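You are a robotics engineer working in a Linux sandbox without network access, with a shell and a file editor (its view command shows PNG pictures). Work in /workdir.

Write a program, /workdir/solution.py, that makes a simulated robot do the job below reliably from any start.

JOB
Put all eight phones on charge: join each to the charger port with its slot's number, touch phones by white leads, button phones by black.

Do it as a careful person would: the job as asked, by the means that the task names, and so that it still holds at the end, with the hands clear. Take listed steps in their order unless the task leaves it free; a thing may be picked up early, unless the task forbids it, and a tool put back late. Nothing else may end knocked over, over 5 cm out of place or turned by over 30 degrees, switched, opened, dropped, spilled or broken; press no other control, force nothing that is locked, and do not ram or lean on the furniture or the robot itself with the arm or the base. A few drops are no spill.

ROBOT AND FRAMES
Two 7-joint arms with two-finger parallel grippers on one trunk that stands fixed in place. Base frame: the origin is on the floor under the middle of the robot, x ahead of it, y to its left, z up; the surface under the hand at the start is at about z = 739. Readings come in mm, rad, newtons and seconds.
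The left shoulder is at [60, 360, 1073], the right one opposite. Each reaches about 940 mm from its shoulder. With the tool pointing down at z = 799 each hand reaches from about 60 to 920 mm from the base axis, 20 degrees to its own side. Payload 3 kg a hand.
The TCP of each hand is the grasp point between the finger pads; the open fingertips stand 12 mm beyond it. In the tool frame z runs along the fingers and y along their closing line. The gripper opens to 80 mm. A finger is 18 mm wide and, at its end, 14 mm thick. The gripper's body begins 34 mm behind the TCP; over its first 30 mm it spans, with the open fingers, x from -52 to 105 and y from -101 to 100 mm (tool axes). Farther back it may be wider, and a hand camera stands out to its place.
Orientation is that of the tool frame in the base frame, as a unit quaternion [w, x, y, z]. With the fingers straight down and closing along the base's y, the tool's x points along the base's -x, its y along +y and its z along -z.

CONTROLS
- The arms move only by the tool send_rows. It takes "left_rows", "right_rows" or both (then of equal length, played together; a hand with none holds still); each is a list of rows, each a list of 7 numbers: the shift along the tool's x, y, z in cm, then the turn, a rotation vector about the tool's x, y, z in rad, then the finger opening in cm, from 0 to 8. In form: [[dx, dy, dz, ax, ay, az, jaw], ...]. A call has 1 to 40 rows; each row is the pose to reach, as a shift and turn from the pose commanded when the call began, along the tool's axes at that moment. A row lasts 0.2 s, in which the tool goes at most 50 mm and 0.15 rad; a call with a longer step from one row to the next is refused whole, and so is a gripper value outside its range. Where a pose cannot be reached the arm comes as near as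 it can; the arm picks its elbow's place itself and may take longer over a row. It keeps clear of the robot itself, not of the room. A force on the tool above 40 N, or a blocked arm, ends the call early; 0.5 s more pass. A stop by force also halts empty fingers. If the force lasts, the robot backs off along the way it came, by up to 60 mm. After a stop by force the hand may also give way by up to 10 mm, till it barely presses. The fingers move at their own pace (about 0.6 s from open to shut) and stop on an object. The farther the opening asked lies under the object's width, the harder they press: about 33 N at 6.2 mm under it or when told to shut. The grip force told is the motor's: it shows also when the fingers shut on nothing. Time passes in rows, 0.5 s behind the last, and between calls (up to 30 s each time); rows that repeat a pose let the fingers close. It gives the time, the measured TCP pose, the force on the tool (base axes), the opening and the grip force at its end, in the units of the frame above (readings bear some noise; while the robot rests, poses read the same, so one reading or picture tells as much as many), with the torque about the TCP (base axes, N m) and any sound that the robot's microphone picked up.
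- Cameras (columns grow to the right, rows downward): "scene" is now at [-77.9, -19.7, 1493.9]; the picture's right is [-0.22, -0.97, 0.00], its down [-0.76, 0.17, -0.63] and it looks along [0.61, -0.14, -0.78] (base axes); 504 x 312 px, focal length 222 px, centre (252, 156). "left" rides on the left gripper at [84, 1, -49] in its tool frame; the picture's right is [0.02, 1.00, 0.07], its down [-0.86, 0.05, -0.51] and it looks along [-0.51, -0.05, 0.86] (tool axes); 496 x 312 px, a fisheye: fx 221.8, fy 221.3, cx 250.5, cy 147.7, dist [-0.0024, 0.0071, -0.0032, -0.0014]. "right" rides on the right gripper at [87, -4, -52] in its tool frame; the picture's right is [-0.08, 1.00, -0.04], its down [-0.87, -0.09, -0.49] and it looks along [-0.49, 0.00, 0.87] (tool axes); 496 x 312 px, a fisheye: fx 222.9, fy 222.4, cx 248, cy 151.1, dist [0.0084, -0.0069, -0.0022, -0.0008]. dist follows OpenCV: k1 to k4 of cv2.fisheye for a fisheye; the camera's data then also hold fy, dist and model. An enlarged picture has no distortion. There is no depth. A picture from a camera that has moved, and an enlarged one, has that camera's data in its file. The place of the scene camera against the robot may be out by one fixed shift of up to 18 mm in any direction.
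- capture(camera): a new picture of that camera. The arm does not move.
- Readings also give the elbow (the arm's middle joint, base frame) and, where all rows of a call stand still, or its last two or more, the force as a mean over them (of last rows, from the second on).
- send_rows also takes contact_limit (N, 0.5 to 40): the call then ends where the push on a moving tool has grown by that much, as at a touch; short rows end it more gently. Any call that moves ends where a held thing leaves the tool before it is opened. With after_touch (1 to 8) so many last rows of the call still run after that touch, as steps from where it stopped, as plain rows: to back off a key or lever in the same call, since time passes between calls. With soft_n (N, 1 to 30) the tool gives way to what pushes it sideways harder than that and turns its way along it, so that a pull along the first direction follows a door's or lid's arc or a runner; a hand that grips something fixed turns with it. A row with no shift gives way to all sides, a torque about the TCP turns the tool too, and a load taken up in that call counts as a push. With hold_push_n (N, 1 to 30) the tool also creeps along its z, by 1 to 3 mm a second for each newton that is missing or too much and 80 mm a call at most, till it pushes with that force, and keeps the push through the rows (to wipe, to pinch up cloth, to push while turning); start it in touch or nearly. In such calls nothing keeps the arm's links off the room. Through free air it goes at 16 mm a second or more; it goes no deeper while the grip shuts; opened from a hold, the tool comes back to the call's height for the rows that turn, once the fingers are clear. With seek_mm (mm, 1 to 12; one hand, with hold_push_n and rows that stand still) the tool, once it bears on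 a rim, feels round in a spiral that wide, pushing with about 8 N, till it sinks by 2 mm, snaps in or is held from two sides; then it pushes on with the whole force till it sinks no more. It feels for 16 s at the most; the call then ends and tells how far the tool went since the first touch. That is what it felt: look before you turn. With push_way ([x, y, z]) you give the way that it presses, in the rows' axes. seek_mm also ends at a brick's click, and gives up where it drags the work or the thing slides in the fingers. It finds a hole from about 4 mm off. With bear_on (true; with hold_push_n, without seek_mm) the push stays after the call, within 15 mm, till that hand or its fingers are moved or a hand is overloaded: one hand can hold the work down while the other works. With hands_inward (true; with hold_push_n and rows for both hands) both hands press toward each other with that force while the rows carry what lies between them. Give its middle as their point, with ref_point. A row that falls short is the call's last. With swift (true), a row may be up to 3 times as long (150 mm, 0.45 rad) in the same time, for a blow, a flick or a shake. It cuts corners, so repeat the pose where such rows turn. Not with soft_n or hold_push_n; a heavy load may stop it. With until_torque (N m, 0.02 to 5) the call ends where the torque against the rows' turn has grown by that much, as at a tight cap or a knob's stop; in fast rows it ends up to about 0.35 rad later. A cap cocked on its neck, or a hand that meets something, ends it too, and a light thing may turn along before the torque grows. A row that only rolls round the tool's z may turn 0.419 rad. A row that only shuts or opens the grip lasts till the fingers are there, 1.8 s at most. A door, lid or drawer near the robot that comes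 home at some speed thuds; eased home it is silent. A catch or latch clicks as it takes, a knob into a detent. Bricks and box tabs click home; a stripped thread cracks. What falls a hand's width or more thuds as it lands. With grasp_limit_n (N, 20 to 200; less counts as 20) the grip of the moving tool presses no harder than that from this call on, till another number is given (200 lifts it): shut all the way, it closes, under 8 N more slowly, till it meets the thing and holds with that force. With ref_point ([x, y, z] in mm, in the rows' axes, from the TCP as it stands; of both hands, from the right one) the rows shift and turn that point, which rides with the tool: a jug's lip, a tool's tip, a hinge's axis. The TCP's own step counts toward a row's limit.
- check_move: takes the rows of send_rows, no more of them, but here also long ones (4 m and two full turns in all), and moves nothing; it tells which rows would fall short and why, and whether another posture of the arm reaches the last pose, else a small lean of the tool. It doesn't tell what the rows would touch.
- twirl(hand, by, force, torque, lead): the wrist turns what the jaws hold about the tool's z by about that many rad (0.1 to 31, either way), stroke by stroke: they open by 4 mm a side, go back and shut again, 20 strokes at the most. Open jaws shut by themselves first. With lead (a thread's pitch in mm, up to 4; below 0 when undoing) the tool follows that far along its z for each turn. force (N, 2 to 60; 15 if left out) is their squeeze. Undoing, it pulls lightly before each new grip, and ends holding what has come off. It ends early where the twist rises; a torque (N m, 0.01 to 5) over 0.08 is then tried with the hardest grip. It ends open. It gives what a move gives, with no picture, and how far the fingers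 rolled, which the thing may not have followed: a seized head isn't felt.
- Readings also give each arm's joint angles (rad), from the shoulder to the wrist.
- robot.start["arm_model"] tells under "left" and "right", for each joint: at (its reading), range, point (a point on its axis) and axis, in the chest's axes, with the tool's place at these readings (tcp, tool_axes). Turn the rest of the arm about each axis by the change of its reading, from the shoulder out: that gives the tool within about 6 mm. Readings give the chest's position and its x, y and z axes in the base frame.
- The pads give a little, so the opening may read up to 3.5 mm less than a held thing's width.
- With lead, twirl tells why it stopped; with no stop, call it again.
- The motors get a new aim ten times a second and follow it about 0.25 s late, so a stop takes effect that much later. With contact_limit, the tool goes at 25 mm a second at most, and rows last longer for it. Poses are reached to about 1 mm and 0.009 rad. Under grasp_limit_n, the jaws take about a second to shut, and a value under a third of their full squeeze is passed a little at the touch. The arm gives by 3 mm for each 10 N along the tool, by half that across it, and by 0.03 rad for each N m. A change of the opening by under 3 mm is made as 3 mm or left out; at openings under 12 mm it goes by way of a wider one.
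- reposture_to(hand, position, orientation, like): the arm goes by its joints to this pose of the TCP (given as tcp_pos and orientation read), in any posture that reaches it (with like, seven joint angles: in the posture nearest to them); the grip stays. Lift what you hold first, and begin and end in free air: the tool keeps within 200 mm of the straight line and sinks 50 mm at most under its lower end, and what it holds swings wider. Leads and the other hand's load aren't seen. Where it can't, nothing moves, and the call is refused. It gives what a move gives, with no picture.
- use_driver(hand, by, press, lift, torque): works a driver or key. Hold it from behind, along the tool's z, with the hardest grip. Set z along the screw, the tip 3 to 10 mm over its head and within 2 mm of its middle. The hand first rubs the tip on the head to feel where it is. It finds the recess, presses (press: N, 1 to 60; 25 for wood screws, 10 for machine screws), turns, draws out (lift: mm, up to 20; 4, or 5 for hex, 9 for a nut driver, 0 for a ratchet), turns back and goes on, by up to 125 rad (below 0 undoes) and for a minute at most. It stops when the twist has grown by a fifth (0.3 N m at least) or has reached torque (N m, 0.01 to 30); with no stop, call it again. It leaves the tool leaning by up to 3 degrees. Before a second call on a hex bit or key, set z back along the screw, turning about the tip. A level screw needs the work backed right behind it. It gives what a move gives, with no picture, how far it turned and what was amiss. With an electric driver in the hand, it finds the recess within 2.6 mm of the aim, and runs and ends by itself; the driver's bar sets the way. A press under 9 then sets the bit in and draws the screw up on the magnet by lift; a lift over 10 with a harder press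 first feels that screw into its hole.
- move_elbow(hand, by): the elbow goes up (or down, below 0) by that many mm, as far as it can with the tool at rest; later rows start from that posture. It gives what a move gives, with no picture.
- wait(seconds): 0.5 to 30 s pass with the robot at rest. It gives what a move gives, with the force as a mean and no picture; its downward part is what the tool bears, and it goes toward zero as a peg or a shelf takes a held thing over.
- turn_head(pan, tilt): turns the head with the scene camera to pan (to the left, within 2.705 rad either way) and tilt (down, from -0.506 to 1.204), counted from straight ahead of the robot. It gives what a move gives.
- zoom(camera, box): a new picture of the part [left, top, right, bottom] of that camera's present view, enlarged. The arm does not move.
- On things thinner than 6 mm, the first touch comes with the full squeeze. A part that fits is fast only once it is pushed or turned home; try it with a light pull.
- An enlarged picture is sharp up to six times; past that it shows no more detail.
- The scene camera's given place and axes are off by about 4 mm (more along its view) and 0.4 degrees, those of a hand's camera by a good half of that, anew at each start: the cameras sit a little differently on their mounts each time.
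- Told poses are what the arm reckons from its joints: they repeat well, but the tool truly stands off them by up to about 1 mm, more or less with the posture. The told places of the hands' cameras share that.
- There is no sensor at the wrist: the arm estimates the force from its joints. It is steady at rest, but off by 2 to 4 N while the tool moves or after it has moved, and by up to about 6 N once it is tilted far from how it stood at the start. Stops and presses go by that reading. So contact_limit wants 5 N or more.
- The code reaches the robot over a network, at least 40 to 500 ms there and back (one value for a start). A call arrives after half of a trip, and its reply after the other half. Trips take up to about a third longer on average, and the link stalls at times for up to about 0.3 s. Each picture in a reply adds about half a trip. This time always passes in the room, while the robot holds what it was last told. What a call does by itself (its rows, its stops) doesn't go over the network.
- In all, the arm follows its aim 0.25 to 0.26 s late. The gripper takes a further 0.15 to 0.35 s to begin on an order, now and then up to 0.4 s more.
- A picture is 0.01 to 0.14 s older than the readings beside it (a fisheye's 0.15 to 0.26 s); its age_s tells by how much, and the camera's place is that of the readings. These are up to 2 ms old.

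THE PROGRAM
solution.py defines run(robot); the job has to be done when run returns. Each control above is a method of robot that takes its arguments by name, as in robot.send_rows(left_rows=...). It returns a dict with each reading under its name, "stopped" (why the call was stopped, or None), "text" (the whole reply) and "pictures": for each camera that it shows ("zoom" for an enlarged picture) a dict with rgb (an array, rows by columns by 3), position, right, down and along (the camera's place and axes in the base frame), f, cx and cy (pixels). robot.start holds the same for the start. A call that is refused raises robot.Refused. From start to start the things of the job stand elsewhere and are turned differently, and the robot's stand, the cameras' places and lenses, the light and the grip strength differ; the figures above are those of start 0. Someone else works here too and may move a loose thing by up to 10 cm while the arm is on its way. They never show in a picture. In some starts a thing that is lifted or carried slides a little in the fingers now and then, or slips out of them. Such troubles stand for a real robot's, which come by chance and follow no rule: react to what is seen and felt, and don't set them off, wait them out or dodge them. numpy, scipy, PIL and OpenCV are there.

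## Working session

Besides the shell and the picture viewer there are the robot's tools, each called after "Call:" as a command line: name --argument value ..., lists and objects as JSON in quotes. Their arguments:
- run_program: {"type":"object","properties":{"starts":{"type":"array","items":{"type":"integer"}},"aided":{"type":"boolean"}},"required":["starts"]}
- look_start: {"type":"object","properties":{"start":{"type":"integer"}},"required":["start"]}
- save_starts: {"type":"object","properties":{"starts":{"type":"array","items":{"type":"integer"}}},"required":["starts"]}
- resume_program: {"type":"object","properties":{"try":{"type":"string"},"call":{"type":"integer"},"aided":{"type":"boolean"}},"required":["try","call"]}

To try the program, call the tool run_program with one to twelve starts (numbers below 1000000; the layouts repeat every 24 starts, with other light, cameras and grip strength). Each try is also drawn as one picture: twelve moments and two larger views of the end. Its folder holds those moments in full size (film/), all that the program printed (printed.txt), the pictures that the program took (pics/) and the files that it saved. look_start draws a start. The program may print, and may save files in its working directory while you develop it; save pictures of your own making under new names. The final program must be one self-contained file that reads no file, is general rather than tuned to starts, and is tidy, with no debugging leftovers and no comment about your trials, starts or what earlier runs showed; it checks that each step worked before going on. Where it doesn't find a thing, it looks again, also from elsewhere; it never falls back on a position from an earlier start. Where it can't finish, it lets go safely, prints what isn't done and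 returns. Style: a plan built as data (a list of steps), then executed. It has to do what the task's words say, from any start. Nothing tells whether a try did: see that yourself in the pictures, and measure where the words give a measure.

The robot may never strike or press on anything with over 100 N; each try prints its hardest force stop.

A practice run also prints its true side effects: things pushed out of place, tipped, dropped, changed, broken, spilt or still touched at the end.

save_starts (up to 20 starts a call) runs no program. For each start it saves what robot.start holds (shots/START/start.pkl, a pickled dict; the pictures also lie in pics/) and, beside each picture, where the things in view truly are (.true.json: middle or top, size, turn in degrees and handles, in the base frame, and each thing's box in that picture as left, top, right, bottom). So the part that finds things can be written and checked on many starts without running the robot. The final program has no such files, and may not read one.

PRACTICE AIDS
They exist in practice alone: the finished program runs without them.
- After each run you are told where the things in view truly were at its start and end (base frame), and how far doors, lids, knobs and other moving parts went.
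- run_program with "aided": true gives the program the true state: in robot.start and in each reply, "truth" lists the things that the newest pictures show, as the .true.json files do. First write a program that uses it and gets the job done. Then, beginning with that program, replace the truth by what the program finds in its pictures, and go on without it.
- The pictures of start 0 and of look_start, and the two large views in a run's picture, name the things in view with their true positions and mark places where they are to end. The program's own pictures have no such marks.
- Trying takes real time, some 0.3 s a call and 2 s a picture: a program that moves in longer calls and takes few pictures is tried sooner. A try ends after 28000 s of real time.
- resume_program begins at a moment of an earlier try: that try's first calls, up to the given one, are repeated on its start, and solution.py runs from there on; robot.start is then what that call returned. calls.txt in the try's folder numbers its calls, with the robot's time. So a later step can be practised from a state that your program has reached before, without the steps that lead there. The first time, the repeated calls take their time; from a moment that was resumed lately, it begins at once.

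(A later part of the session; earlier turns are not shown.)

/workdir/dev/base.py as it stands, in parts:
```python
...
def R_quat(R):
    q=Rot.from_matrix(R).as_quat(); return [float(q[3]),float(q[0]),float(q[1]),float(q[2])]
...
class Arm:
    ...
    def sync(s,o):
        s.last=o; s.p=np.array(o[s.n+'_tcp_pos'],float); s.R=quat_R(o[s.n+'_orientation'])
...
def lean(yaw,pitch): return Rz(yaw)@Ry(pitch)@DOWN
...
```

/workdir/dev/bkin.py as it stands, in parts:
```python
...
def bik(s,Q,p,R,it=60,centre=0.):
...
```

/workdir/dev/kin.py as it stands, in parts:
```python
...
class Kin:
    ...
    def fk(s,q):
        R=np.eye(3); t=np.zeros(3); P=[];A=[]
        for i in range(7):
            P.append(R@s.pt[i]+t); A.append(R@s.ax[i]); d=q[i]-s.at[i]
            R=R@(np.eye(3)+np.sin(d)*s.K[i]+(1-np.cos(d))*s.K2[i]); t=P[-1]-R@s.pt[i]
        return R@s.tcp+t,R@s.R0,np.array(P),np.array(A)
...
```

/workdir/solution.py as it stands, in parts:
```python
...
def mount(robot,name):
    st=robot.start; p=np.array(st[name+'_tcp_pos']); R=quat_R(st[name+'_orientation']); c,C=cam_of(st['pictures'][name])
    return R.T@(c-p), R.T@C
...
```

View /workdir/pics/a.png

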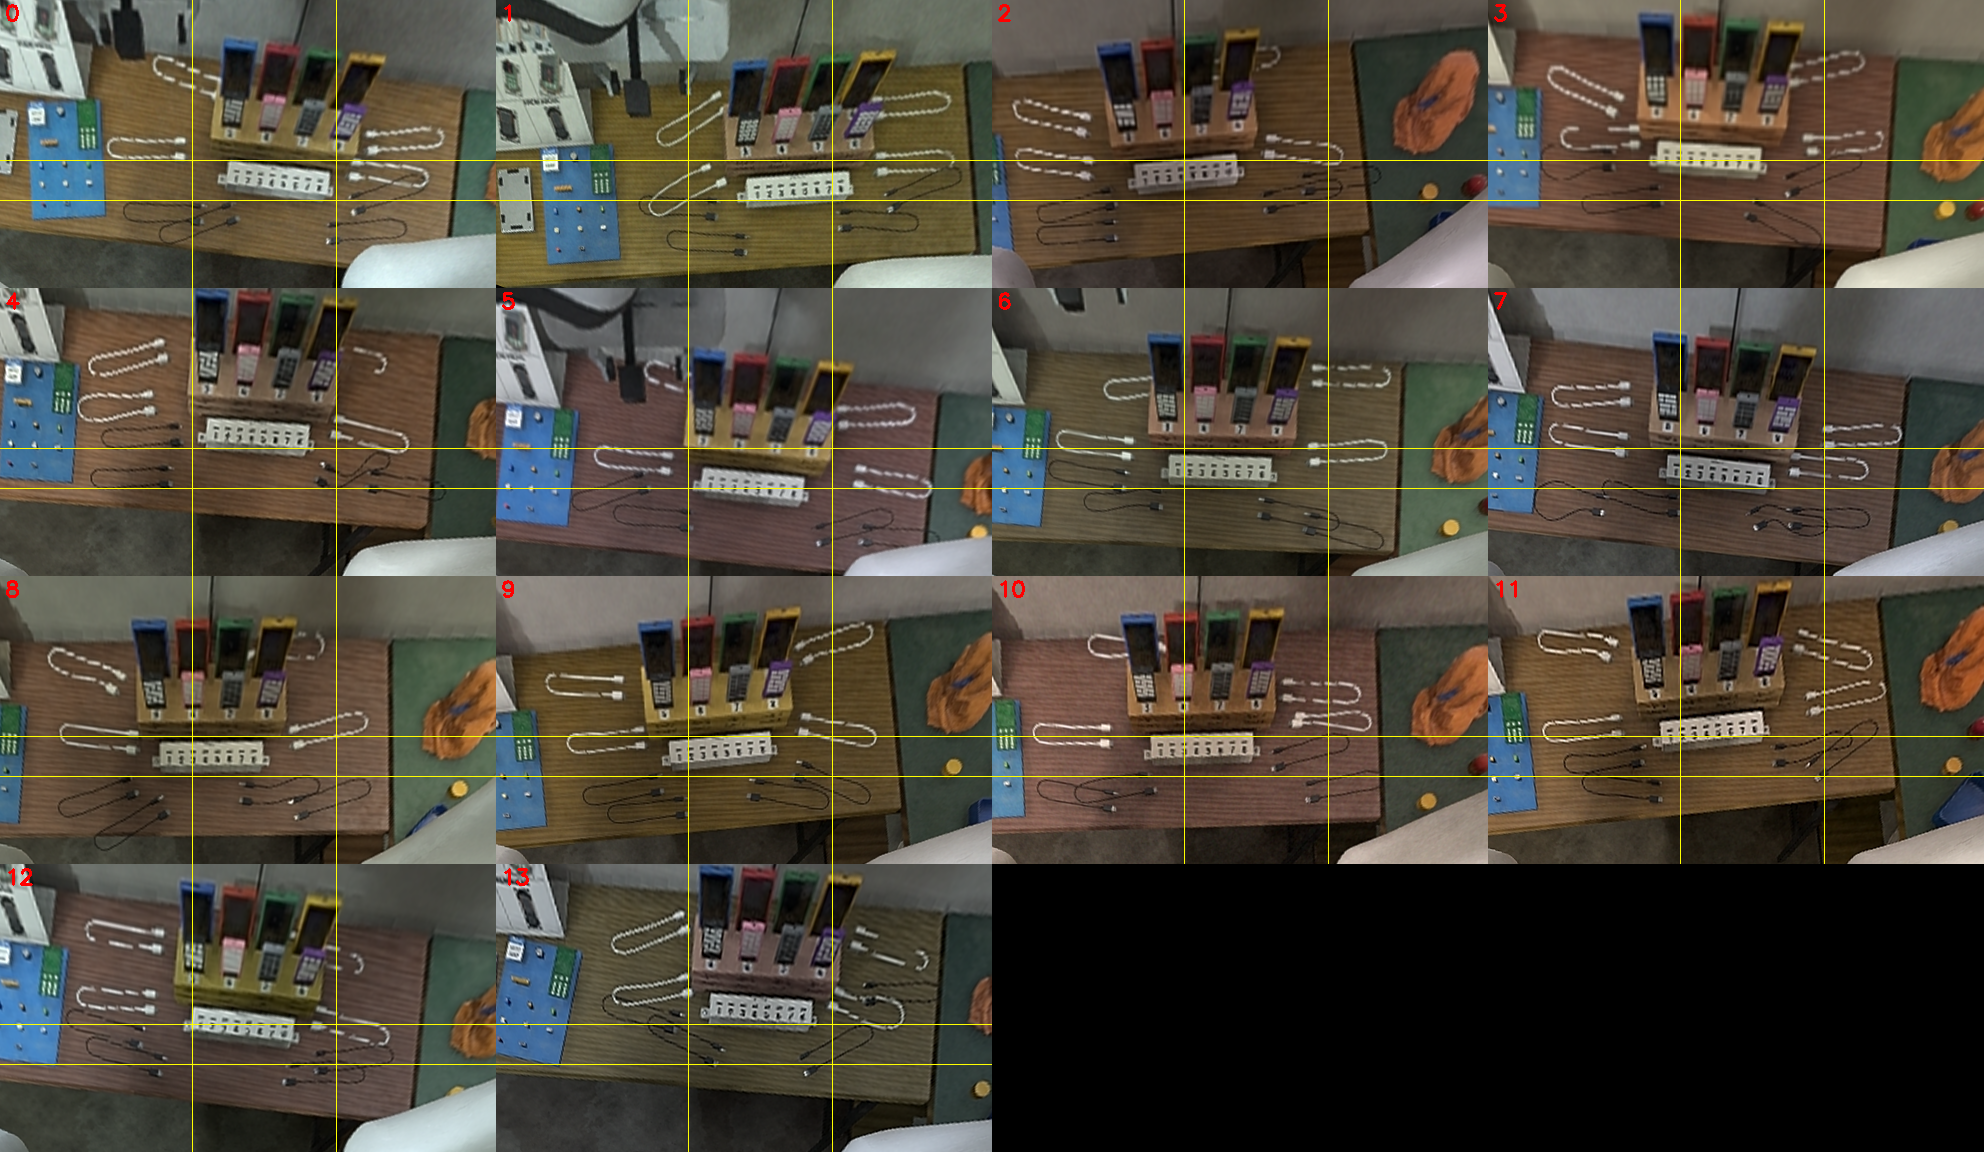

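```bash
cd /workdir; (cat dev/base.py; sed -n '2,/^        return q,e$/p' dev/kin.py; sed 1d dev/bkin.py; cat <<'EOF'
def run(robot):
    np.set_printoptions(precision=2,suppress=True,linewidth=160)
    st=robot.start
    K={n:Kin(st['arm_model'][n],np.array(st['chest position'])) for n in('left','right')}
    clock=0
    last={n:np.array(st[n+'_joint angles']) for n in K}
    def go(n,q,p=None,R=None):
        nonlocal clock
        if p is None: p,R,_,_=K[n].fk(q)
        try: o=robot.reposture_to(hand=n,position=[float(v) for v in p],orientation=R_quat(R),like=[float(v) for v in q])
        except robot.Refused as e: print('refused',p,q,e); return
        j=np.array(o[n+'_joint angles'])
        print(n,'dt %.1f'%(o['clock']-clock),'maxdq %.2f'%np.abs(j-last[n]).max(),np.round(p),q,'dev',j-q,np.array(o[n+'_tcp_pos'])-p,o['stopped'],[l for l in o['text'].split('\n') if not l.startswith(('left','right','clock','chest','head'))]); clock=o['clock']; last[n]=j
        return o
    go('left',np.array([-.9,-.4,0,2.2,0,1.3,0]))
    go('right',np.array([-.9,-.4,0,2.2,0,1.3,0]))
    go('right',np.array([-.7,-.4,0,2.2,0,1.3,0]))
    go('right',np.array([0,-.4,0,2.2,0,1.3,0]))
    R=lean(0,-.68)
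    A=Arm(robot,'right')
    for p in [(400,-270,795),(400,-340,795),(430,-390,795)]:
        for seed in ([1.85,1.22,-1.08,2.53,2.57,0.57,-1.24],[-1.8,1.2,1.05,2.83,-2.7,.8,1.4],[0.16,0.27,0.26,2.67,-2.5,0.55,-3.43]):
            Q,e,P=bik(K['right'],np.array([seed]),np.array(p,float),R,it=100,centre=.05)
            m=np.minimum(Q-K['right'].lim[:,0],K['right'].lim[:,1]-Q).min()
            print(p,'plan',Q[0],'m %.2f'%m,'e %.4f'%e[0],P[0,3].round())
            if e[0]>1e-3: continue
            up=np.array(p,float)+[0,0,60]
            Q2,e,P=bik(K['right'],Q,up,R,it=20)
            Q3,e,P=bik(K['right'],Q2,up+[0,0,120],R,it=20)
            go('right',Q3[0])
            o=go('right',Q2[0],up,R)
            if o is None: continue
            A.sync(o); o=A.go(p,R,step=10); print('   rows',np.array(o['right_tcp_pos'])-p,o['right_joint angles'],o['right_contact_force'],[l for l in o['text'].split('\n') if 'reach' in l])
            o=A.go(up+[0,0,100],R); clock=o['clock']; last['right']=np.array(o['right_joint angles'])
EOF
) > solution.py
```

```text
(no output)
```

Call:
run_program --starts '[2,3]'

```text
start 2: the program ran to its end; ended at 81 s after 28 calls; force stops 0; side effects: none; picture: runs/010_start2/film.png
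truly, at the start (base frame, mm): charging lead middle [497.0, 367.0, 745.0]; charger plug middle [460.0, 262.0, 747.0], turned 171.0 degrees; phone plug middle [501.0, 257.0, 747.0], turned 171.0 degrees; charging lead middle [619.0, 374.0, 745.0]; charger plug middle [572.0, 273.0, 747.0], turned 166.0 degrees; phone plug middle [613.0, 265.0, 747.0], turned 166.0 degrees; charging lead middle [529.0, -320.0, 745.0]; charger plug middle [520.0, -210.0, 747.0], turned -6.0 degrees; phone plug middle [562.0, -216.0, 747.0], turned -6.0 degrees; charging lead middle [765.0, -154.0, 745.0]; charger plug middle [707.0, -66.0, 747.0], turned 33.0 degrees; phone plug middle [743.0, -44.0, 747.0], turned 33.0 degrees; charging lead middle [311.0, 308.0, 745.0]; charger plug middle [299.0, 198.0, 747.0], turned -175.0 degrees; phone plug middle [341.0, 199.0, 748.0], turned -175.0 degrees; charging lead middle [376.0, 310.0, 745.0]
truly, at the end (base frame, mm): charging lead middle [497.0, 367.0, 745.0]; charger plug middle [460.0, 262.0, 747.0], turned 171.0 degrees; phone plug middle [501.0, 257.0, 747.0], turned 171.0 degrees; charging lead middle [619.0, 374.0, 745.0]; charger plug middle [572.0, 273.0, 747.0], turned 166.0 degrees; phone plug middle [613.0, 265.0, 747.0], turned 166.0 degrees; charging lead middle [529.0, -320.0, 745.0]; charger plug middle [520.0, -210.0, 747.0], turned -6.0 degrees; phone plug middle [562.0, -216.0, 747.0], turned -6.0 degrees; charging lead middle [765.0, -154.0, 745.0]; phone plug middle [743.0, -44.0, 747.0], turned 33.0 degrees; charging lead middle [311.0, 308.0, 745.0]; charger plug middle [299.0, 198.0, 747.0], turned -175.0 degrees; phone plug middle [341.0, 199.0, 748.0], turned -175.0 degrees; charging lead middle [376.0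, 310.0, 745.0]; charger plug middle [382.0, 200.0, 747.0], turned -166.0 degrees
 0.51 -3.32] m 0.12 e 0.0000 [ 191. -340. 1371.]
right dt 7.2 maxdq 4.38 [ 400. -270.  975.] [-0.32 -0.49  0.45  2.78 -2.43 -0.16 -3.65] dev [ 0.01  0.01  0.02 -0.02 -0.11 -0.    0.14] [-0.2  0.4  0.2] None []
right dt 1.5 maxdq 0.46 [ 400. -270.  855.] [-0.02 -0.06  0.26  2.82 -2.67  0.31 -3.39] dev [-0.02 -0.    0.02 -0.    0.   -0.01  0.  ] [-0.1  0.8  0.5] None []
   rows [ 0.4 -0.3 -0.4] [-0.028, 0.171, 0.279, 2.786, -2.745, 0.51, -3.323] [-1.7, -1.8, -0.6] []
(400, -340, 795) plan [ 1.98  1.14 -1.08  2.89  2.75  0.75 -1.44] m 0.11 e 0.0000 [   5.  -53. 1170.]
right dt 6.9 maxdq 4.32 [ 411. -323.  986.] [ 2.58  0.99 -2.01  3.04  1.77  0.5  -1.01] dev [ 0.04 -0.06 -0.04 -0.   -0.02 -0.07 -0.01] [ 0.15  0.63 -0.03] None []
refused [ 400. -340.  855.] [ 2.14  1.04 -1.35  2.97  2.51  0.68 -1.37] it found no way there; nothing moved
(400, -340, 795) plan [-1.79  1.05  1.13  2.91 -2.74  0.83  1.66] m 0.12 e 0.0000 [  68. -661. 1198.]
refused [ 415.67 -356.86  989.44] [-2.45  0.99  2.08  3.04 -1.78  0.57  1.18] it found no way there; nothing moved
right dt 8.8 maxdq 4.61 [ 400. -340.  855.] [-1.99  0.97  1.42  2.99 -2.5   0.74  1.58] dev [-0.01  0.03 -0.01  0.01 -0.    0.02 -0.02] [0.  0.2 0.2] None []
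   rows [ 0.3  0.1 -0.2] [-1.799, 1.066, 1.127, 2.915, -2.737, 0.834, 1.642] [-0.3, -1.0, 1.5] []
(400, -340, 795) plan [-0.96  0.24  0.89  2.82 -2.86  0.53 -3.49] m 0.00 e 0.0270 [ 185. -426. 1367.]
(430, -390, 795) plan [ 1.63  0.98 -1.16  2.83  2.67  0.81 -1.77] m 0.19 e 0.0000 [ 120.  -75. 1221.]
right dt 10.1 maxdq 4.32 [ 430. -390.  975.] [ 2.31  0.84 -2.06  2.97  1.82  0.52 -1.32] dev [-0.03  0.06  0.04  0.01  0.01  0.05  0.02] [0.1 0.2 0.4] None []
right dt 1.8 maxdq 0.63 [ 430. -390.  855.] [ 1.81  0.87 -1.43  2.89  2.45  0.7  -1.7 ] dev [0.01 0.03 0.01 0.01 0.   0.02 0.03] [0.1 0.7 0.3] None []
   rows [-0.5 -0.4 -0.4] [1.634, 0.998, -1.159, 2.829, 2.669, 0.812, -1.758] [-0.3, -1.5, -2.2] []
(430, -390, 795) plan [-1.92  1.17  1.1   2.81 -2.68  0.74  1.4 ] m 0.18 e 0.0000 [  24. -672. 1161.]
refused [ 430. -390.  975.] [-2.41  0.97  1.91  2.97 -1.82  0.54  1.05] it found no way there; nothing moved
right dt 8.3 maxdq 4.39 [ 430. -390.  855.] [-2.05  1.07  1.34  2.88 -2.46  0.68  1.34] dev [-0.    0.01 -0.    0.   -0.    0.01 -0.01] [0.4 0.6 0.6] None []
   rows [-0.6  0.4 -0.6] [-1.922, 1.173, 1.103, 2.813, -2.681, 0.749, 1.396] [1.3, -0.6, -1.1] []
(430, -390, 795) plan [-1.25  0.4   0.96  2.72 -2.86  0.46 -3.65] m 0.00 e 0.0636 [ 176. -497. 1346.]

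start 3: the program ran to its end; ended at 81 s after 28 calls; force stops 0; side effects: none; picture: runs/010_start3/film.png
truly, at the start (base frame, mm): charging lead middle [568.0, 219.0, 740.0]; charger plug middle [548.0, 110.0, 742.0], turned -179.0 degrees; phone plug middle [590.0, 112.0, 742.0], turned -179.0 degrees; charging lead middle [700.0, 258.0, 740.0]; charger plug middle [633.0, 169.0, 742.0], turned 154.0 degrees; phone plug middle [672.0, 152.0, 742.0], turned 154.0 degrees; charging lead middle [560.0, -445.0, 740.0]; charger plug middle [533.0, -343.0, 742.0], turned 2.0 degrees; phone plug middle [569.0, -333.0, 742.0], turned 0.0 degrees; charging lead middle [755.0, -395.0, 740.0]; charger plug middle [708.0, -295.0, 742.0], turned 14.0 degrees; phone plug middle [749.0, -286.0, 742.0], turned 14.0 degrees; charging lead middle [405.0, 166.0, 740.0]; charger plug middle [399.0, 56.0, 742.0], turned -172.0 degrees; phone plug middle [441.0, 59.0, 742.0], turned -172.0 degrees; charging lead middle [508.0, 285.0, 740.0]
truly, at the end (base frame, mm): charging lead middle [568.0, 219.0, 740.0]; charger plug middle [548.0, 110.0, 742.0], turned -179.0 degrees; phone plug middle [590.0, 112.0, 742.0], turned -179.0 degrees; charging lead middle [700.0, 258.0, 740.0]; charger plug middle [633.0, 169.0, 742.0], turned 154.0 degrees; phone plug middle [672.0, 152.0, 742.0], turned 154.0 degrees; charging lead middle [560.0, -445.0, 740.0]; charger plug middle [533.0, -343.0, 742.0], turned 2.0 degrees; phone plug middle [569.0, -333.0, 742.0], turned 0.0 degrees; charging lead middle [755.0, -395.0, 740.0]; charger plug middle [708.0, -295.0, 742.0], turned 14.0 degrees; phone plug middle [749.0, -286.0, 742.0], turned 14.0 degrees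; charging lead middle [405.0, 166.0, 740.0]; charger plug middle [399.0, 56.0, 742.0], turned -172.0 degrees; phone plug middle [441.0, 59.0, 742.0], turned -172.0 degrees; charging lead middle [508.0, 285.0, 740.0]
51 -3.32] m 0.12 e 0.0000 [ 192. -340. 1371.]
right dt 7.5 maxdq 4.34 [ 400. -270.  975.] [-0.32 -0.49  0.45  2.78 -2.43 -0.16 -3.65] dev [ 0.    0.    0.01 -0.01 -0.05 -0.    0.07] [-0.4 -0.4 -0.2] None []
right dt 1.7 maxdq 0.46 [ 400. -270.  855.] [-0.02 -0.07  0.26  2.82 -2.67  0.31 -3.39] dev [-0.07  0.    0.07 -0.   -0.01 -0.01  0.01] [-0.1 -0.2 -0.3] None []
   rows [0.1 0.1 0.8] [-0.075, 0.169, 0.326, 2.791, -2.738, 0.52, -3.339] [0.3, -0.2, -1.1] []
(400, -340, 795) plan [ 1.98  1.14 -1.08  2.89  2.75  0.75 -1.44] m 0.11 e 0.0000 [   5.  -53. 1170.]
right dt 6.8 maxdq 4.32 [ 412. -322.  987.] [ 2.58  0.99 -2.01  3.04  1.77  0.49 -1.01] dev [ 0.03 -0.05 -0.03 -0.   -0.01 -0.06 -0.02] [0.11 0.32 0.18] None []
refused [ 400. -340.  855.] [ 2.14  1.04 -1.35  2.97  2.51  0.67 -1.37] it found no way there; nothing moved
(400, -340, 795) plan [-1.79  1.05  1.13  2.92 -2.74  0.83  1.66] m 0.12 e 0.0000 [  68. -661. 1198.]
refused [ 416.14 -357.4   989.97] [-2.46  0.99  2.08  3.04 -1.78  0.57  1.18] it found no way there; nothing moved
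right dt 9.6 maxdq 4.60 [ 400. -340.  855.] [-1.99  0.97  1.42  2.99 -2.5   0.74  1.58] dev [-0.    0.02 -0.01  0.   -0.01  0.01 -0.01] [ 0.  -0.4 -0.1] None []
   rows [-0.3  0.9 -0.4] [-1.792, 1.058, 1.126, 2.915, -2.742, 0.831, 1.655] [-0.7, 0.2, -0.1] []
(400, -340, 795) plan [-0.95  0.24  0.89  2.82 -2.86  0.53 -3.49] m 0.00 e 0.0272 [ 186. -425. 1367.]
(430, -390, 795) plan [ 1.63  0.98 -1.16  2.83  2.67  0.81 -1.77] m 0.19 e 0.0000 [ 120.  -75. 1221.]
right dt 8.8 maxdq 4.32 [ 430. -390.  975.] [ 2.31  0.84 -2.07  2.97  1.82  0.52 -1.32] dev [-0.04  0.06  0.04  0.    0.01  0.06  0.02] [-0.  -0.3 -0.3] None []
right dt 2.0 maxdq 0.63 [ 430. -390.  855.] [ 1.82  0.87 -1.43  2.89  2.45  0.7  -1.7 ] dev [0.   0.03 0.01 0.   0.01 0.03 0.02] [ 0.2 -0.2 -0.4] None []
   rows [-0.3  0.4  0.4] [1.639, 0.995, -1.161, 2.829, 2.669, 0.803, -1.749] [-0.8, -0.6, 1.1] []
(430, -390, 795) plan [-1.92  1.17  1.1   2.81 -2.68  0.74  1.4 ] m 0.18 e 0.0000 [  24. -672. 1161.]
refused [ 430. -390.  975.] [-2.41  0.97  1.91  2.97 -1.82  0.54  1.05] it found no way there; nothing moved
right dt 8.9 maxdq 4.38 [ 430. -390.  855.] [-2.05  1.07  1.34  2.89 -2.46  0.68  1.34] dev [-0.    0.01 -0.    0.    0.01  0.01 -0.01] [ 0.2  0.1 -0.1] None []
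   rows [-0.2 -0.1 -0.2] [-1.925, 1.176, 1.101, 2.812, -2.684, 0.742, 1.396] [0.6, -0.1, -0.1] []
(430, -390, 795) plan [-1.26  0.4   0.96  2.72 -2.86  0.46 -3.65] m 0.00 e 0.0635 [ 176. -497. 1346.]
```

```bash
cd /workdir; ls runs; cat runs/*start2/printed.txt | sed 's/ \+/ /g'
```

```text
002_start1
003_start0
004_start0
005_start0
006_start0
007_start0
008_start0
010_start2
010_start3
left dt 3.0 maxdq 0.88 [ 335. 706. 1186.] [-0.9 -0.4 0. 2.2 0. 1.3 0. ] dev [ 0.02 0. -0.01 -0. -0.01 0. 0.01] [ 0.8 -0.41 0.12] None []
right dt 3.4 maxdq 1.17 [ 335. -706. 1186.] [-0.9 -0.4 0. 2.2 0. 1.3 0. ] dev [ 0.02 0. -0.02 -0. -0.01 -0. 0.01] [ 0.8 -0.14 0.02] None []
right dt 1.0 maxdq 0.16 [ 398. -645. 1186.] [-0.7 -0.4 0. 2.2 0. 1.3 0. ] dev [-0.01 0.01 0.01 -0.01 0. 0.01 -0. ] [ 1.26 -0.16 -0.38] None []
right dt 2.7 maxdq 0.72 [ 502. -360. 1186.] [ 0. -0.4 0. 2.2 0. 1.3 0. ] dev [ 0. -0. -0. 0. 0. 0. 0.] [-0.2 -0.84 -0.08] None []
(400, -270, 795) plan [ 2.22 1.24 -1.03 2.82 2.65 0.62 -1.07] m 0.21 e 0.0000 [ -74. -69. 1134.]
right dt 5.2 maxdq 2.70 [ 400. -270. 975.] [ 2.71 0.97 -1.88 3.02 1.69 0.4 -0.7 ] dev [-0.01 0.03 0.01 0. -0. 0.04 0.01] [ 0.3 -0.6 0.4] None []
right dt 1.7 maxdq 0.74 [ 400. -270. 855.] [ 2.33 1.13 -1.26 2.91 2.42 0.57 -1.03] dev [0.01 0.01 0.01 0. 0.01 0.01 0.01] [-0.2 -0.8 0. ] None []
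 rows [0.2 1.3 0.4] [2.229, 1.243, -1.037, 2.82, 2.641, 0.618, -1.058] [0.4, 2.4, -0.3] []
(400, -270, 795) plan [-1.53 1.12 1.17 2.93 -2.66 1.06 1.79] m 0.11 e 0.0000 [ 147. -655. 1182.]
refused [ 409.66 -276.3 981.34] [-2.01 1.18 2. 3.04 -1.83 0.98 1.4 ] it found no way there; nothing moved
refused [ 400. -270. 855.] [-1.71 1.08 1.44 3. -2.42 1.01 1.69] it found no way there; nothing moved
(400, -270, 795) plan [-0.01 0.17 0.26 2.79 -2.74 0.51 -3.32] m 0.12 e 0.0000 [ 191. -340. 1371.]
right dt 7.2 maxdq 4.38 [ 400. -270. 975.] [-0.32 -0.49 0.45 2.78 -2.43 -0.16 -3.65] dev [ 0.01 0.01 0.02 -0.02 -0.11 -0. 0.14] [-0.2 0.4 0.2] None []
right dt 1.5 maxdq 0.46 [ 400. -270. 855.] [-0.02 -0.06 0.26 2.82 -2.67 0.31 -3.39] dev [-0.02 -0. 0.02 -0. 0. -0.01 0. ] [-0.1 0.8 0.5] None []
 rows [ 0.4 -0.3 -0.4] [-0.028, 0.171, 0.279, 2.786, -2.745, 0.51, -3.323] [-1.7, -1.8, -0.6] []
(400, -340, 795) plan [ 1.98 1.14 -1.08 2.89 2.75 0.75 -1.44] m 0.11 e 0.0000 [ 5. -53. 1170.]
right dt 6.9 maxdq 4.32 [ 411. -323. 986.] [ 2.58 0.99 -2.01 3.04 1.77 0.5 -1.01] dev [ 0.04 -0.06 -0.04 -0. -0.02 -0.07 -0.01] [ 0.15 0.63 -0.03] None []
refused [ 400. -340. 855.] [ 2.14 1.04 -1.35 2.97 2.51 0.68 -1.37] it found no way there; nothing moved
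(400, -340, 795) plan [-1.79 1.05 1.13 2.91 -2.74 0.83 1.66] m 0.12 e 0.0000 [ 68. -661. 1198.]
refused [ 415.67 -356.86 989.44] [-2.45 0.99 2.08 3.04 -1.78 0.57 1.18] it found no way there; nothing moved
right dt 8.8 maxdq 4.61 [ 400. -340. 855.] [-1.99 0.97 1.42 2.99 -2.5 0.74 1.58] dev [-0.01 0.03 -0.01 0.01 -0. 0.02 -0.02] [0. 0.2 0.2] None []
 rows [ 0.3 0.1 -0.2] [-1.799, 1.066, 1.127, 2.915, -2.737, 0.834, 1.642] [-0.3, -1.0, 1.5] []
(400, -340, 795) plan [-0.96 0.24 0.89 2.82 -2.86 0.53 -3.49] m 0.00 e 0.0270 [ 185. -426. 1367.]
(430, -390, 795) plan [ 1.63 0.98 -1.16 2.83 2.67 0.81 -1.77] m 0.19 e 0.0000 [ 120. -75. 1221.]
right dt 10.1 maxdq 4.32 [ 430. -390. 975.] [ 2.31 0.84 -2.06 2.97 1.82 0.52 -1.32] dev [-0.03 0.06 0.04 0.01 0.01 0.05 0.02] [0.1 0.2 0.4] None []
right dt 1.8 maxdq 0.63 [ 430. -390. 855.] [ 1.81 0.87 -1.43 2.89 2.45 0.7 -1.7 ] dev [0.01 0.03 0.01 0.01 0. 0.02 0.03] [0.1 0.7 0.3] None []
 rows [-0.5 -0.4 -0.4] [1.634, 0.998, -1.159, 2.829, 2.669, 0.812, -1.758] [-0.3, -1.5, -2.2] []
(430, -390, 795) plan [-1.92 1.17 1.1 2.81 -2.68 0.74 1.4 ] m 0.18 e 0.0000 [ 24. -672. 1161.]
refused [ 430. -390. 975.] [-2.41 0.97 1.91 2.97 -1.82 0.54 1.05] it found no way there; nothing moved
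right dt 8.3 maxdq 4.39 [ 430. -390. 855.] [-2.05 1.07 1.34 2.88 -2.46 0.68 1.34] dev [-0. 0.01 -0. 0. -0. 0.01 -0.01] [0.4 0.6 0.6] None []
 rows [-0.6 0.4 -0.6] [-1.922, 1.173, 1.103, 2.813, -2.681, 0.749, 1.396] [1.3, -0.6, -1.1] []
(430, -390, 795) plan [-1.25 0.4 0.96 2.72 -2.86 0.46 -3.65] m 0.00 e 0.0636 [ 176. -497. 1346.]
```

```bash
cd /workdir; mkdir -p parts; cat > parts/10_head.py <<'EOF'
"""Put eight phones on charge: each lead goes into its charger port, then into its phone.

Lengths are in mm. Places are given in the bench frame: its origin lies on the bench
under the middle of the charger's ports, x runs toward the rack, y to the left, z up.
"""
from dataclasses import dataclass

import cv2
import numpy as np
from scipy.optimize import least_squares
from scipy.spatial.transform import Rotation

# ---------------------------------------------------------------- geometry

EX, EY, EZ = np.eye(3)
DOWN = np.diag([-1.0, 1.0, -1.0])


def vec(*values):
    return np.array(values, float)


def unit(v):
    return v / (np.linalg.norm(v, axis=-1, keepdims=True) + 1e-12)


def turn(rotvec):
    return Rotation.from_rotvec(rotvec).as_matrix()


def rotvec_of(matrix):
    return Rotation.from_matrix(matrix).as_rotvec()


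def heading(angle):
    return np.stack([np.cos(angle), np.sin(angle), np.zeros_like(angle)], -1)


def attitude(camera_side, lift):
    """Tool axes with the camera toward a heading, raised (or lowered) by an angle."""
    return turn(EZ * (camera_side - np.pi)) @ turn(EY * lift) @ DOWN


def grid(*axes):
    return np.stack(np.meshgrid(*axes, indexing="ij"), -1).astype(float)


def span(half, step):
    count = int(round(half / step))
    return np.arange(-count, count + 1) * float(step)


class Setback(Exception):
    """A step did not work; it may be tried again."""


EOF
cat > parts/20_model.py <<'EOF'
# ---------------------------------------------------------------- the equipment

BENCH_HEIGHT = 739.0
CHARGER_TOP = 29.0
PORTS = {n: vec(0, 135 - 30 * n, CHARGER_TOP) for n in range(1, 9)}
SOCKETS = {n: vec(162, 225 - 90 * n, 160) if n <= 4 else vec(90, 585 - 90 * n, 126)
           for n in range(1, 9)}

# Boxes (low corner, high corner) that the arms keep out of.
FIXTURES = np.array([
    [[300, -2000, 0], [900, 2000, 2000]],    # wall
    [[255, -60, 150], [900, 60, 320]],       # wall outlet
    [[-31, -128, 0], [25, 128, 30]],         # charger
    [[-14, -144, 0], [10, 144, 7]],          # its screws
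    [[53, -179, 0], [187, 179, 55]],         # rack
    [[82, -161, 0], [98, 161, 127]],         # button phones
    [[155, -174, 0], [169, 174, 161]],       # touch phones
    [[-200, 435, 0], [900, 2000, 25]],       # the neighbour's mat
    [[60, 435, 0], [900, 2000, 350]],        # the neighbour's board
    [[-400, -2000, 0], [900, -540, 90]],     # things on the next table
], float)


EOF
cat > parts/30_kin.py <<'EOF'
# ---------------------------------------------------------------- the arm's shape and reach

def hand_spheres():
    """Rows of x, y, z, radius in the tool frame that cover the gripper behind its fingers."""
    body = [(x, y, z, 5) for y in np.linspace(-97, 97, 17)
            for x, z in ((-14, -39), (14, -39), (-21, -62), (21, -62), (-20, -115), (20, -115))]
    back_box = [(-50, y, z, 2) for y in (-16, 0, 16) for z in (-53, -70, -86)]
    camera = [(93, 0, -63, 20), (68, 0, -78, 9), (48, 0, -88, 9)]
    wrist = [(0, 0, z, 50) for z in (-135, -170, -207, -240)] + [(0, -62, -138, 30)]
    return np.array(body + back_box + camera + wrist, float)


def finger_spheres(jaw):
    return np.array([(x, side * (jaw / 2 + y), z, 2) for side in (-1, 1) for x in (-7, 7)
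                     for y, z in ((2, 10), (12, 10), (12, -6), (24, -24))], float)


HAND = hand_spheres()


def box_gap(centres, radii, boxes):
    """Smallest distance of each set of spheres (..., n, 3) from the boxes."""
    gaps = [np.linalg.norm(np.maximum(np.maximum(low - centres, centres - high), 0), axis=-1)
            for low, high in boxes]
    return (np.min(gaps, 0) - radii).min(-1)


def placed(spheres, position, axes):
    return position[..., None, :] + spheres[:, :3] @ np.swapaxes(axes, -1, -2)


class Linkage:
    """Forward and inverse kinematics of one arm, for many postures at once."""

    FOLD_LIMIT = 2.97   # beyond this the elbow brings the wrist against the shoulder
    LINK_RADII = vec(70, 70, 62, 62, 62, 62, 58, 58, 36, 36, 52, 52)

    def __init__(self, model, chest, frame):
        origin, axes = frame
        self.zero = np.array(model["at"])
        self.low, self.high = np.array(model["range"]).T
        self.high[3] = min(self.high[3], self.FOLD_LIMIT)
        self.points = (np.array(model["point"]) + chest - origin) @ axes
        self.axes = unit(np.array(model["axis"]) @ axes)
        self.tcp = (np.array(model["tcp"]) + chest - origin) @ axes
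        self.tool = axes.T @ np.array(model["tool_axes"]).T
        self.cross = [np.cross(np.eye(3), axis) for axis in self.axes]

    def forward(self, q):
        """TCP, tool axes, joint places and joint axes of the postures q (n, 7)."""
        rot, shift = np.tile(np.eye(3), (len(q), 1, 1)), np.zeros((len(q), 3))
        points, axes = [], []
        for i, cross in enumerate(self.cross):
            points.append(rot @ self.points[i] + shift)
            axes.append(rot @ self.axes[i])
            angle = (q[:, i] - self.zero[i])[:, None, None]
            rot = rot @ (np.eye(3) + np.sin(angle) * cross + (1 - np.cos(angle)) * (cross @ cross))
            shift = points[-1] - rot @ self.points[i]
        return rot @ self.tcp + shift, rot @ self.tool, np.stack(points, 1), np.stack(axes, 1)

    def inverse(self, q, position, tool=None, steps=15, ease=0.0):
        """Postures near q that reach the pose, and which of them do.

        Without tool axes only the place counts; ease draws the joints off their ends.
        """
        weight = 0.0 if tool is None else 0.3
        for step in range(steps):
            tcp, now, points, axes = self.forward(q)
            twist = 0 * tcp if tool is None else rotvec_of(tool @ np.swapaxes(now, 1, 2))
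            error = np.hstack([(position - tcp) / 1000, twist * weight])
            jac_t = np.concatenate([np.cross(axes, tcp[:, None] - points) / 1000, axes * weight], 2)
            jac = np.swapaxes(jac_t, 1, 2)
            drift = np.exp(8 * (self.low - q)) - np.exp(8 * (q - self.high))
            drift *= (ease if step < steps - 6 else 0) / (np.abs(drift).max(1, keepdims=True) + 0.03)
            rest = error[..., None] - jac @ drift[..., None]
            change = drift + (jac_t @ np.linalg.solve(jac @ jac_t + 1e-5 * np.eye(6), rest))[..., 0]
            change /= np.maximum(1, np.abs(change).max(1, keepdims=True) / 0.3)
            q = np.clip(q + change, self.low + 0.01, self.high - 0.01)
        return q, np.linalg.norm(error, axis=1) < 3e-4

    def strain(self, q):
        return (np.exp(6 * (self.low - q)) + np.exp(6 * (q - self.high))).sum(-1)

    def link_centres(self, points, axes):
        """Centres of the spheres that cover the arm from the shoulder to the wrist."""
        shoulder, elbow, wrist = points[:, 1], points[:, 3], points[:, 5]
        fore = axes[:, 4] * np.sign(np.sum(axes[:, 4] * (wrist - elbow), 1, keepdims=True))
        side = axes[:, 5]
        return np.stack([
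            shoulder + 60 * axes[:, 1], shoulder - 60 * axes[:, 1],
            0.6 * shoulder + 0.4 * points[:, 2], 0.3 * shoulder + 0.7 * points[:, 2],
            elbow + 50 * axes[:, 3], elbow - 50 * axes[:, 3],
            wrist - 290 * fore, wrist - 220 * fore,
            wrist - 150 * fore + 70 * side, wrist - 80 * fore + 85 * side,
            wrist + 78 * side, wrist], 1)


EOF
cat > parts/40_view.py <<'EOF'
# ---------------------------------------------------------------- pictures

class View:
    """An undistorted picture whose camera is placed in a given frame."""

    def __init__(self, picture, frame, mount_error=np.zeros(6)):
        origin, axes = frame
        told = np.column_stack([picture["right"], picture["down"], picture["along"]])
        self.picture = picture
        self.axes = axes.T @ told @ turn(mount_error[3:])
        self.place = (picture["position"] + told @ mount_error[:3] - origin) @ axes
        self.focal = picture["f"]
        self.middle = vec(picture["cx"], picture["cy"]) - 0.5
        self.size = vec(*picture["rgb"].shape[1::-1])
        self._smooth = None

    def pixels(self, points):
        seen = (points - self.place) @ self.axes
        return self.middle + self.focal * seen[..., :2] / np.maximum(seen[..., 2:], 1)

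    def shows(self, points, border=1):
        pixels = self.pixels(points)
        return ((pixels >= border) & (pixels <= self.size - 1 - border)).all(-1)

    def at_pixels(self, pixels):
        if self._smooth is None:
            self._smooth = cv2.GaussianBlur(self.picture["rgb"].astype(np.float32), (0, 0), 0.7)
        flat = pixels.reshape(-1, 2).astype(np.float32)
        padded = np.resize(flat, (-(-len(flat) // 1024), 1024, 2))
        colours = cv2.remap(self._smooth, padded, None, cv2.INTER_LINEAR,
                            borderMode=cv2.BORDER_REPLICATE)
        return colours.reshape(-1, 3)[:len(flat)].reshape(*pixels.shape[:-1], 3)

    def colours(self, points):
        return self.at_pixels(self.pixels(points))


def charger_pattern(step):
    """The charger's top from above: white, with dark ports and numbers, on a darker bench."""
    x, y = np.moveaxis(grid(span(42, step), span(150, step)), -1, 0)
    off_port = np.where(np.abs(y) < 120, np.abs(y % 30 - 15), 99)
    pattern = np.where((np.abs(x + 3) < 27) & (np.abs(y) < 127), 1.0, 0.25)
    pattern[(np.abs(x) < 3) & (off_port < 6.5)] = 0.1
    pattern[(np.abs(x + 18) < 9) & (off_port < 4.5)] = 0.4
    return cv2.GaussianBlur(pattern.astype(np.float32), (0, 0), 0.8)


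def match_charger(view, around, reach, yaws, rises, step):
    """Likeness, and the bench frame within the view's frame, of the best match."""
    pattern = charger_pattern(step)
    plane = grid(span(reach[0] + 42, step), span(reach[1] + 150, step), [CHARGER_TOP])[:, :, 0]
    best = (-1.0, None)
    for yaw in yaws:
        axes = turn(EZ * yaw)
        for rise in rises:
            points = plane @ axes.T + around + rise * EZ
            whiteness = view.colours(points).min(-1)
            likeness = cv2.matchTemplate(whiteness, pattern, cv2.TM_CCOEFF_NORMED)
            i, j = np.unravel_index(likeness.argmax(), likeness.shape)
            top = points[i + pattern.shape[0] // 2, j + pattern.shape[1] // 2]
            if likeness[i, j] > best[0] and view.shows(top):
                best = (float(likeness[i, j]), (top - CHARGER_TOP * EZ, axes))
    return best


def nested(outer, inner):
    return outer[0] + outer[1] @ inner[0], outer[1] @ inner[1]


EOF
cat > parts/50_arm.py <<'EOF'
# ---------------------------------------------------------------- moving an arm

BASE = (np.zeros(3), np.eye(3))
PARKED = vec(-0.75, -0.45, 0, 2.25, 0, 1.35, 0)


class Arm:
    """One arm with its camera, commanded in its own estimate of the bench frame."""

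    def __init__(self, robot, name):
        self.robot, self.name = robot, name
        self.side = 1 if name == "left" else -1
        self.other = None
        self.reply = robot.start
        self.jaw = 80.0
        self.mount_error = np.zeros(6)
        self.random = np.random.default_rng(0)
        self.set_frame(BASE)
        self.lens = robot.start["pictures"][name]
        camera = View(self.lens, BASE)
        self.lens_place = (camera.place - self.position) @ self.tool
        self.lens_axes = self.tool.T @ camera.axes

    def set_frame(self, frame):
        start = self.robot.start
        self.frame = frame
        self.linkage = Linkage(start["arm_model"][self.name], vec(*start["chest position"]), frame)
        self.position, self.tool = self.measured()

    def reading(self, what):
        return np.array(self.reply[f"{self.name}_{what}"], float)

    def measured(self):
        origin, axes = self.frame
        tool = Rotation.from_quat(np.roll(self.reading("orientation"), -1)).as_matrix()
        return (self.reading("tcp_pos") - origin) @ axes, axes.T @ tool

    @property
    def joints(self):
        return self.reading("joint angles")

    @property
    def force(self):
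        return self.reading("contact_force") @ self.frame[1]

    def look(self, point, radius):
        """An enlarged view of the surroundings of a point."""
        seen = ((point - self.position) @ self.tool - self.lens_place) @ self.lens_axes
        off_axis = np.arctan2(np.hypot(*seen[:2]), seen[2])
        pixel = vec(self.lens["cx"], self.lens["cy"]) + self.lens["f"] * off_axis * unit(seen[:2])
        half = self.lens["f"] * np.arctan(radius / np.linalg.norm(seen))
        size = vec(*self.lens["rgb"].shape[1::-1])
        box = np.r_[np.clip(pixel - half, 0, size - 30), np.clip(pixel + half, 30, size)]
        reply = self.robot.zoom(camera=self.name, box=[int(round(v)) for v in box])
        return View(reply["pictures"]["zoom"], self.frame, self.mount_error)

    def glide(self, *places, tool=None, jaw=None, pace=20.0, rest=0, **options):
        """Go straight through the places, at so many mm a row; False if stopped on the way."""
        tool = self.tool if tool is None else tool
        self.jaw = self.jaw if jaw is None else jaw
        twist = rotvec_of(self.tool.T @ tool)
        track = [self.position]
        for place, step in zip(places or [self.position], np.resize(pace, len(places) or 1)):
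            count = max(1, np.linalg.norm(place - track[-1]) / step, np.linalg.norm(twist) / 0.12)
            track += list(np.linspace(track[-1], place, int(np.ceil(count)) + 1)[1:])
        shares = np.linspace(0, 1, len(track))
        rows = [[*((place - self.position) @ self.tool / 10), *(twist * share), self.jaw / 10]
                for place, share in zip(track[1:], shares[1:])]
        rows = np.array(rows + rows[-1:] * rest)
        rows = rows[np.unique(np.linspace(len(rows) - 1, 0, 40).round().astype(int))]
        self.reply = self.robot.send_rows(**{f"{self.name}_rows": rows.tolist()}, **options)
        arrived = not self.reply["stopped"] and "out of reach" not in self.reply["text"]
        self.position, self.tool = (track[-1], tool) if arrived else self.measured()
        return arrived

    def swing(self, q, pose=None):
        """Go by the joints to a posture; False if refused or stopped."""
        position, tool = pose or [part[0] for part in self.linkage.forward(q[None])[:2]]
        origin, axes = self.frame
        quaternion = np.roll(Rotation.from_matrix(axes @ tool).as_quat(), 1)
        try:
            self.reply = self.robot.reposture_to(
                hand=self.name, position=(origin + axes @ position).tolist(),
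                orientation=quaternion.tolist(), like=q.tolist())
        except self.robot.Refused:
            return False
        self.position, self.tool = self.measured() if self.reply["stopped"] else (position, tool)
        return not self.reply["stopped"]

    def spheres(self, q):
        tcp, tool, points, axes = self.linkage.forward(q)
        hand = np.vstack([HAND, finger_spheres(self.jaw)])
        centres = np.concatenate([self.linkage.link_centres(points, axes), placed(hand, tcp, tool)], 1)
        return centres, np.r_[Linkage.LINK_RADII, hand[:, 3]]

    def room(self, q, boxes):
        """For each posture, its gap to the bench, the boxes and the rest of the robot."""
        centres, radii = self.spheres(q)
        links = len(Linkage.LINK_RADII)
        padded = radii + 10 * (np.arange(len(radii)) < links)
        gap = np.minimum(box_gap(centres, padded, boxes), (centres[..., 2] - padded).min(1) + 3)
        origin, axes = self.frame
        posts = [((vec(-150, 0, z) - origin) @ axes, 35) for z in range(800, 1500, 60)]
        posts += [((vec(-105, 0, 1490) - origin) @ axes, 70)]
        posts += [(arm.linkage.points[0] - drop * EZ, 75)
                  for arm in (self, self.other) for drop in (0, 80, 160, 240, 320)]
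        others, other_radii = self.other.spheres(self.other.joints[None])
        posts += [(c, r + 30) for c, r in zip(others[0], other_radii) if r > 15]
        for centre, radius in posts:
            apart = np.linalg.norm(centres[:, 4:] - centre, axis=-1) - radii[4:] - radius
            gap = np.minimum(gap, apart.min(1) + 15)
        return gap

    def postures(self, poses, near, boxes=FIXTURES):
        """Postures (n, poses, 7) that lead straight through the poses, the handiest first."""
        linkage = self.linkage
        seeds = np.vstack([near, near + self.random.normal(0, 0.7, (24, 7)),
                           self.random.uniform(linkage.low, linkage.high, (70, 7))])
        q, good = linkage.inverse(np.clip(seeds, linkage.low, linkage.high), *poses[-1], 45, 0.1)
        chain = [q[good]]
        good = np.ones(good.sum(), bool)
        if not good.any():
            return np.zeros((0, len(poses), 7))
        for pose in poses[-2::-1]:
            q, reached = linkage.inverse(chain[0], *pose)
            good &= reached & (np.abs(q - chain[0]).max(1) < 0.9)
            chain.insert(0, q)
        for q in chain:
            good &= self.room(q, boxes) > 0
        chain = np.stack(chain, 1)[good]
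        cost = np.linalg.norm(chain[:, 0] - near, axis=1) + 2 * linkage.strain(chain).max(1, initial=0)
        kept = []
        for option in chain[np.argsort(cost)]:
            if all(np.abs(option[0] - earlier[0]).max() > 0.35 for earlier in kept):
                kept.append(option)
        return np.array(kept).reshape(-1, len(poses), 7)

    def route(self, goal, via, boxes, bulge):
        """A few postures that lead to the goal with the TCP passing the given places."""
        linkage = self.linkage
        ends = np.array([self.joints, goal])
        tips = linkage.forward(ends)[0]
        corners = np.vstack([tips[0], *via, tips[1]])
        run = np.r_[0, np.cumsum(np.linalg.norm(np.diff(corners, axis=0), axis=1) + 1)]
        share = np.linspace(0, 1, 31)
        track = np.column_stack([np.interp(share * run[-1], run, c) for c in corners.T])
        eased = (share + share * share * (3 - 2 * share))[:, None] / 2
        q = ends[0] + eased * (ends[1] - ends[0]) + np.sin(np.pi * eased) * bulge
        q, _ = linkage.inverse(q, track, None, 12)
        q[[0, -1]] = ends
        end_room = self.room(ends, boxes)
        needed = np.minimum(20, np.minimum(end_room[0] - 3 + 100 * share,
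                                           end_room[1] - 3 + 100 * (1 - share)))

        def direct(i, j):
            between = np.linspace(q[i], q[j], 2 * (j - i) + 1)
            index = np.linspace(i, j, len(between))
            tcp, tool = linkage.forward(between)[:2]
            stray = np.linalg.norm(tcp[:, None] - track[i:j + 1], axis=-1).min(1).max()
            return (stray < 45 and tool[:, 2, 2].max() < -0.3
                    and tcp[:, 2].min() > tcp[[0, -1], 2].min() - 25
                    and (self.room(between, boxes) >= np.interp(index, range(31), needed)).all())

        if (self.room(q, boxes) < needed).any() or np.abs(np.diff(q, axis=0)).max() > 0.6:
            return None
        stops = [0]
        while stops[-1] < 30:
            ahead = sorted({min(30, stops[-1] + n) for n in (30, 20, 15, 10, 6, 3, 1)}, reverse=True)
            stop = next((j for j in ahead if direct(stops[-1], j)), None)
            if stop is None:
                return None
            stops.append(stop)
        return q[stops[1:]]

    def travel(self, poses, via=(), boxes=FIXTURES, options=None):
        """Go through free air to the first pose, in a posture that suits the later ones."""
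        if options is None:
            options = self.postures(poses, self.joints)
        for attempt in range(8):
            for goal in options[:1 + attempt, 0]:
                middle = (self.position + poses[0][0]) / 2
                detour = [middle + vec(-15, 0, 30) * min(attempt, 4)]
                bulge = self.random.normal(0, 0.5, 7) * (attempt > 2)
                way = self.route(goal, list(via) or detour, boxes, bulge)
                if way is None:
                    continue
                if all(self.swing(q) for q in way[:-1]) and self.swing(goal, poses[0]):
                    return
                if self.reply["stopped"]:
                    raise Setback(f"the {self.name} arm met something on its way")
        raise Setback(f"the {self.name} arm finds no way")


EOF
cat > dev/t_collect.py <<'EOF'
def run(robot):
    import time
    np.set_printoptions(precision=2,suppress=True,linewidth=160)
    L,R=Arm(robot,'left'),Arm(robot,'right'); L.other,R.other=R,L
    for a in (L,R): a.swing(PARKED)
    v=View(robot.zoom(camera='scene',box=[126,78,378,234])['pictures']['zoom'],BASE)
    t=time.time()
    s,fr=match_charger(v,vec(500,-100,BENCH_HEIGHT),(220,400),np.radians(span(24,3)),[0],3)
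    print('scene',s,fr[0],rotvec_of(fr[1]),time.time()-t)
    for a in (L,R): a.set_frame(fr)
    for a in (R,L):
        t=time.time()
        a.travel([(vec(20,0,290),attitude(np.pi,.2))])
        v=a.look(vec(0,0,29),190)
        s,f2=match_charger(v,np.zeros(3),(50,50),np.radians(span(4,1)),span(20,5),2)
        fr=nested(a.frame,f2); a.set_frame(fr); a.other.set_frame(fr); print(a.name,s,fr[0],rotvec_of(fr[1]),time.time()-t)
        for p,T in [(vec(60,0,260),attitude(np.pi,0)),(vec(110,0,270),attitude(a.side*1.5,.3)),(vec(110,0,270),attitude(-a.side*2.0,.3)),(vec(20,0,250),attitude(np.pi,-.6))]:
            t=time.time()
            try: a.travel([(p,T)])
            except Setback as e: print(e); continue
            print('  travel %.1f'%(time.time()-t),a.joints)
            a.look(vec(0,0,29),130); a.look(vec(126,90,143),85); a.look(vec(126,-90,143),85)
        t=time.time()
        a.travel([(vec(100,a.side*230,390),attitude(a.side*np.pi/2,.17))]); print('  travel %.1f'%(time.time()-t),a.joints)
        a.glide(jaw=0)
        a.look(vec(50,a.side*250,0),330)
        for x,y in [(-80,110),(-80,350),(190,350),(210,130)]: a.look(vec(x,a.side*y,0),140)
        a.glide(jaw=80)
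        a.swing(PARKED)
EOF
cat parts/[1-5]*.py dev/t_collect.py > solution.py; python3 -c "import solution"
```

```text
(no output)
```

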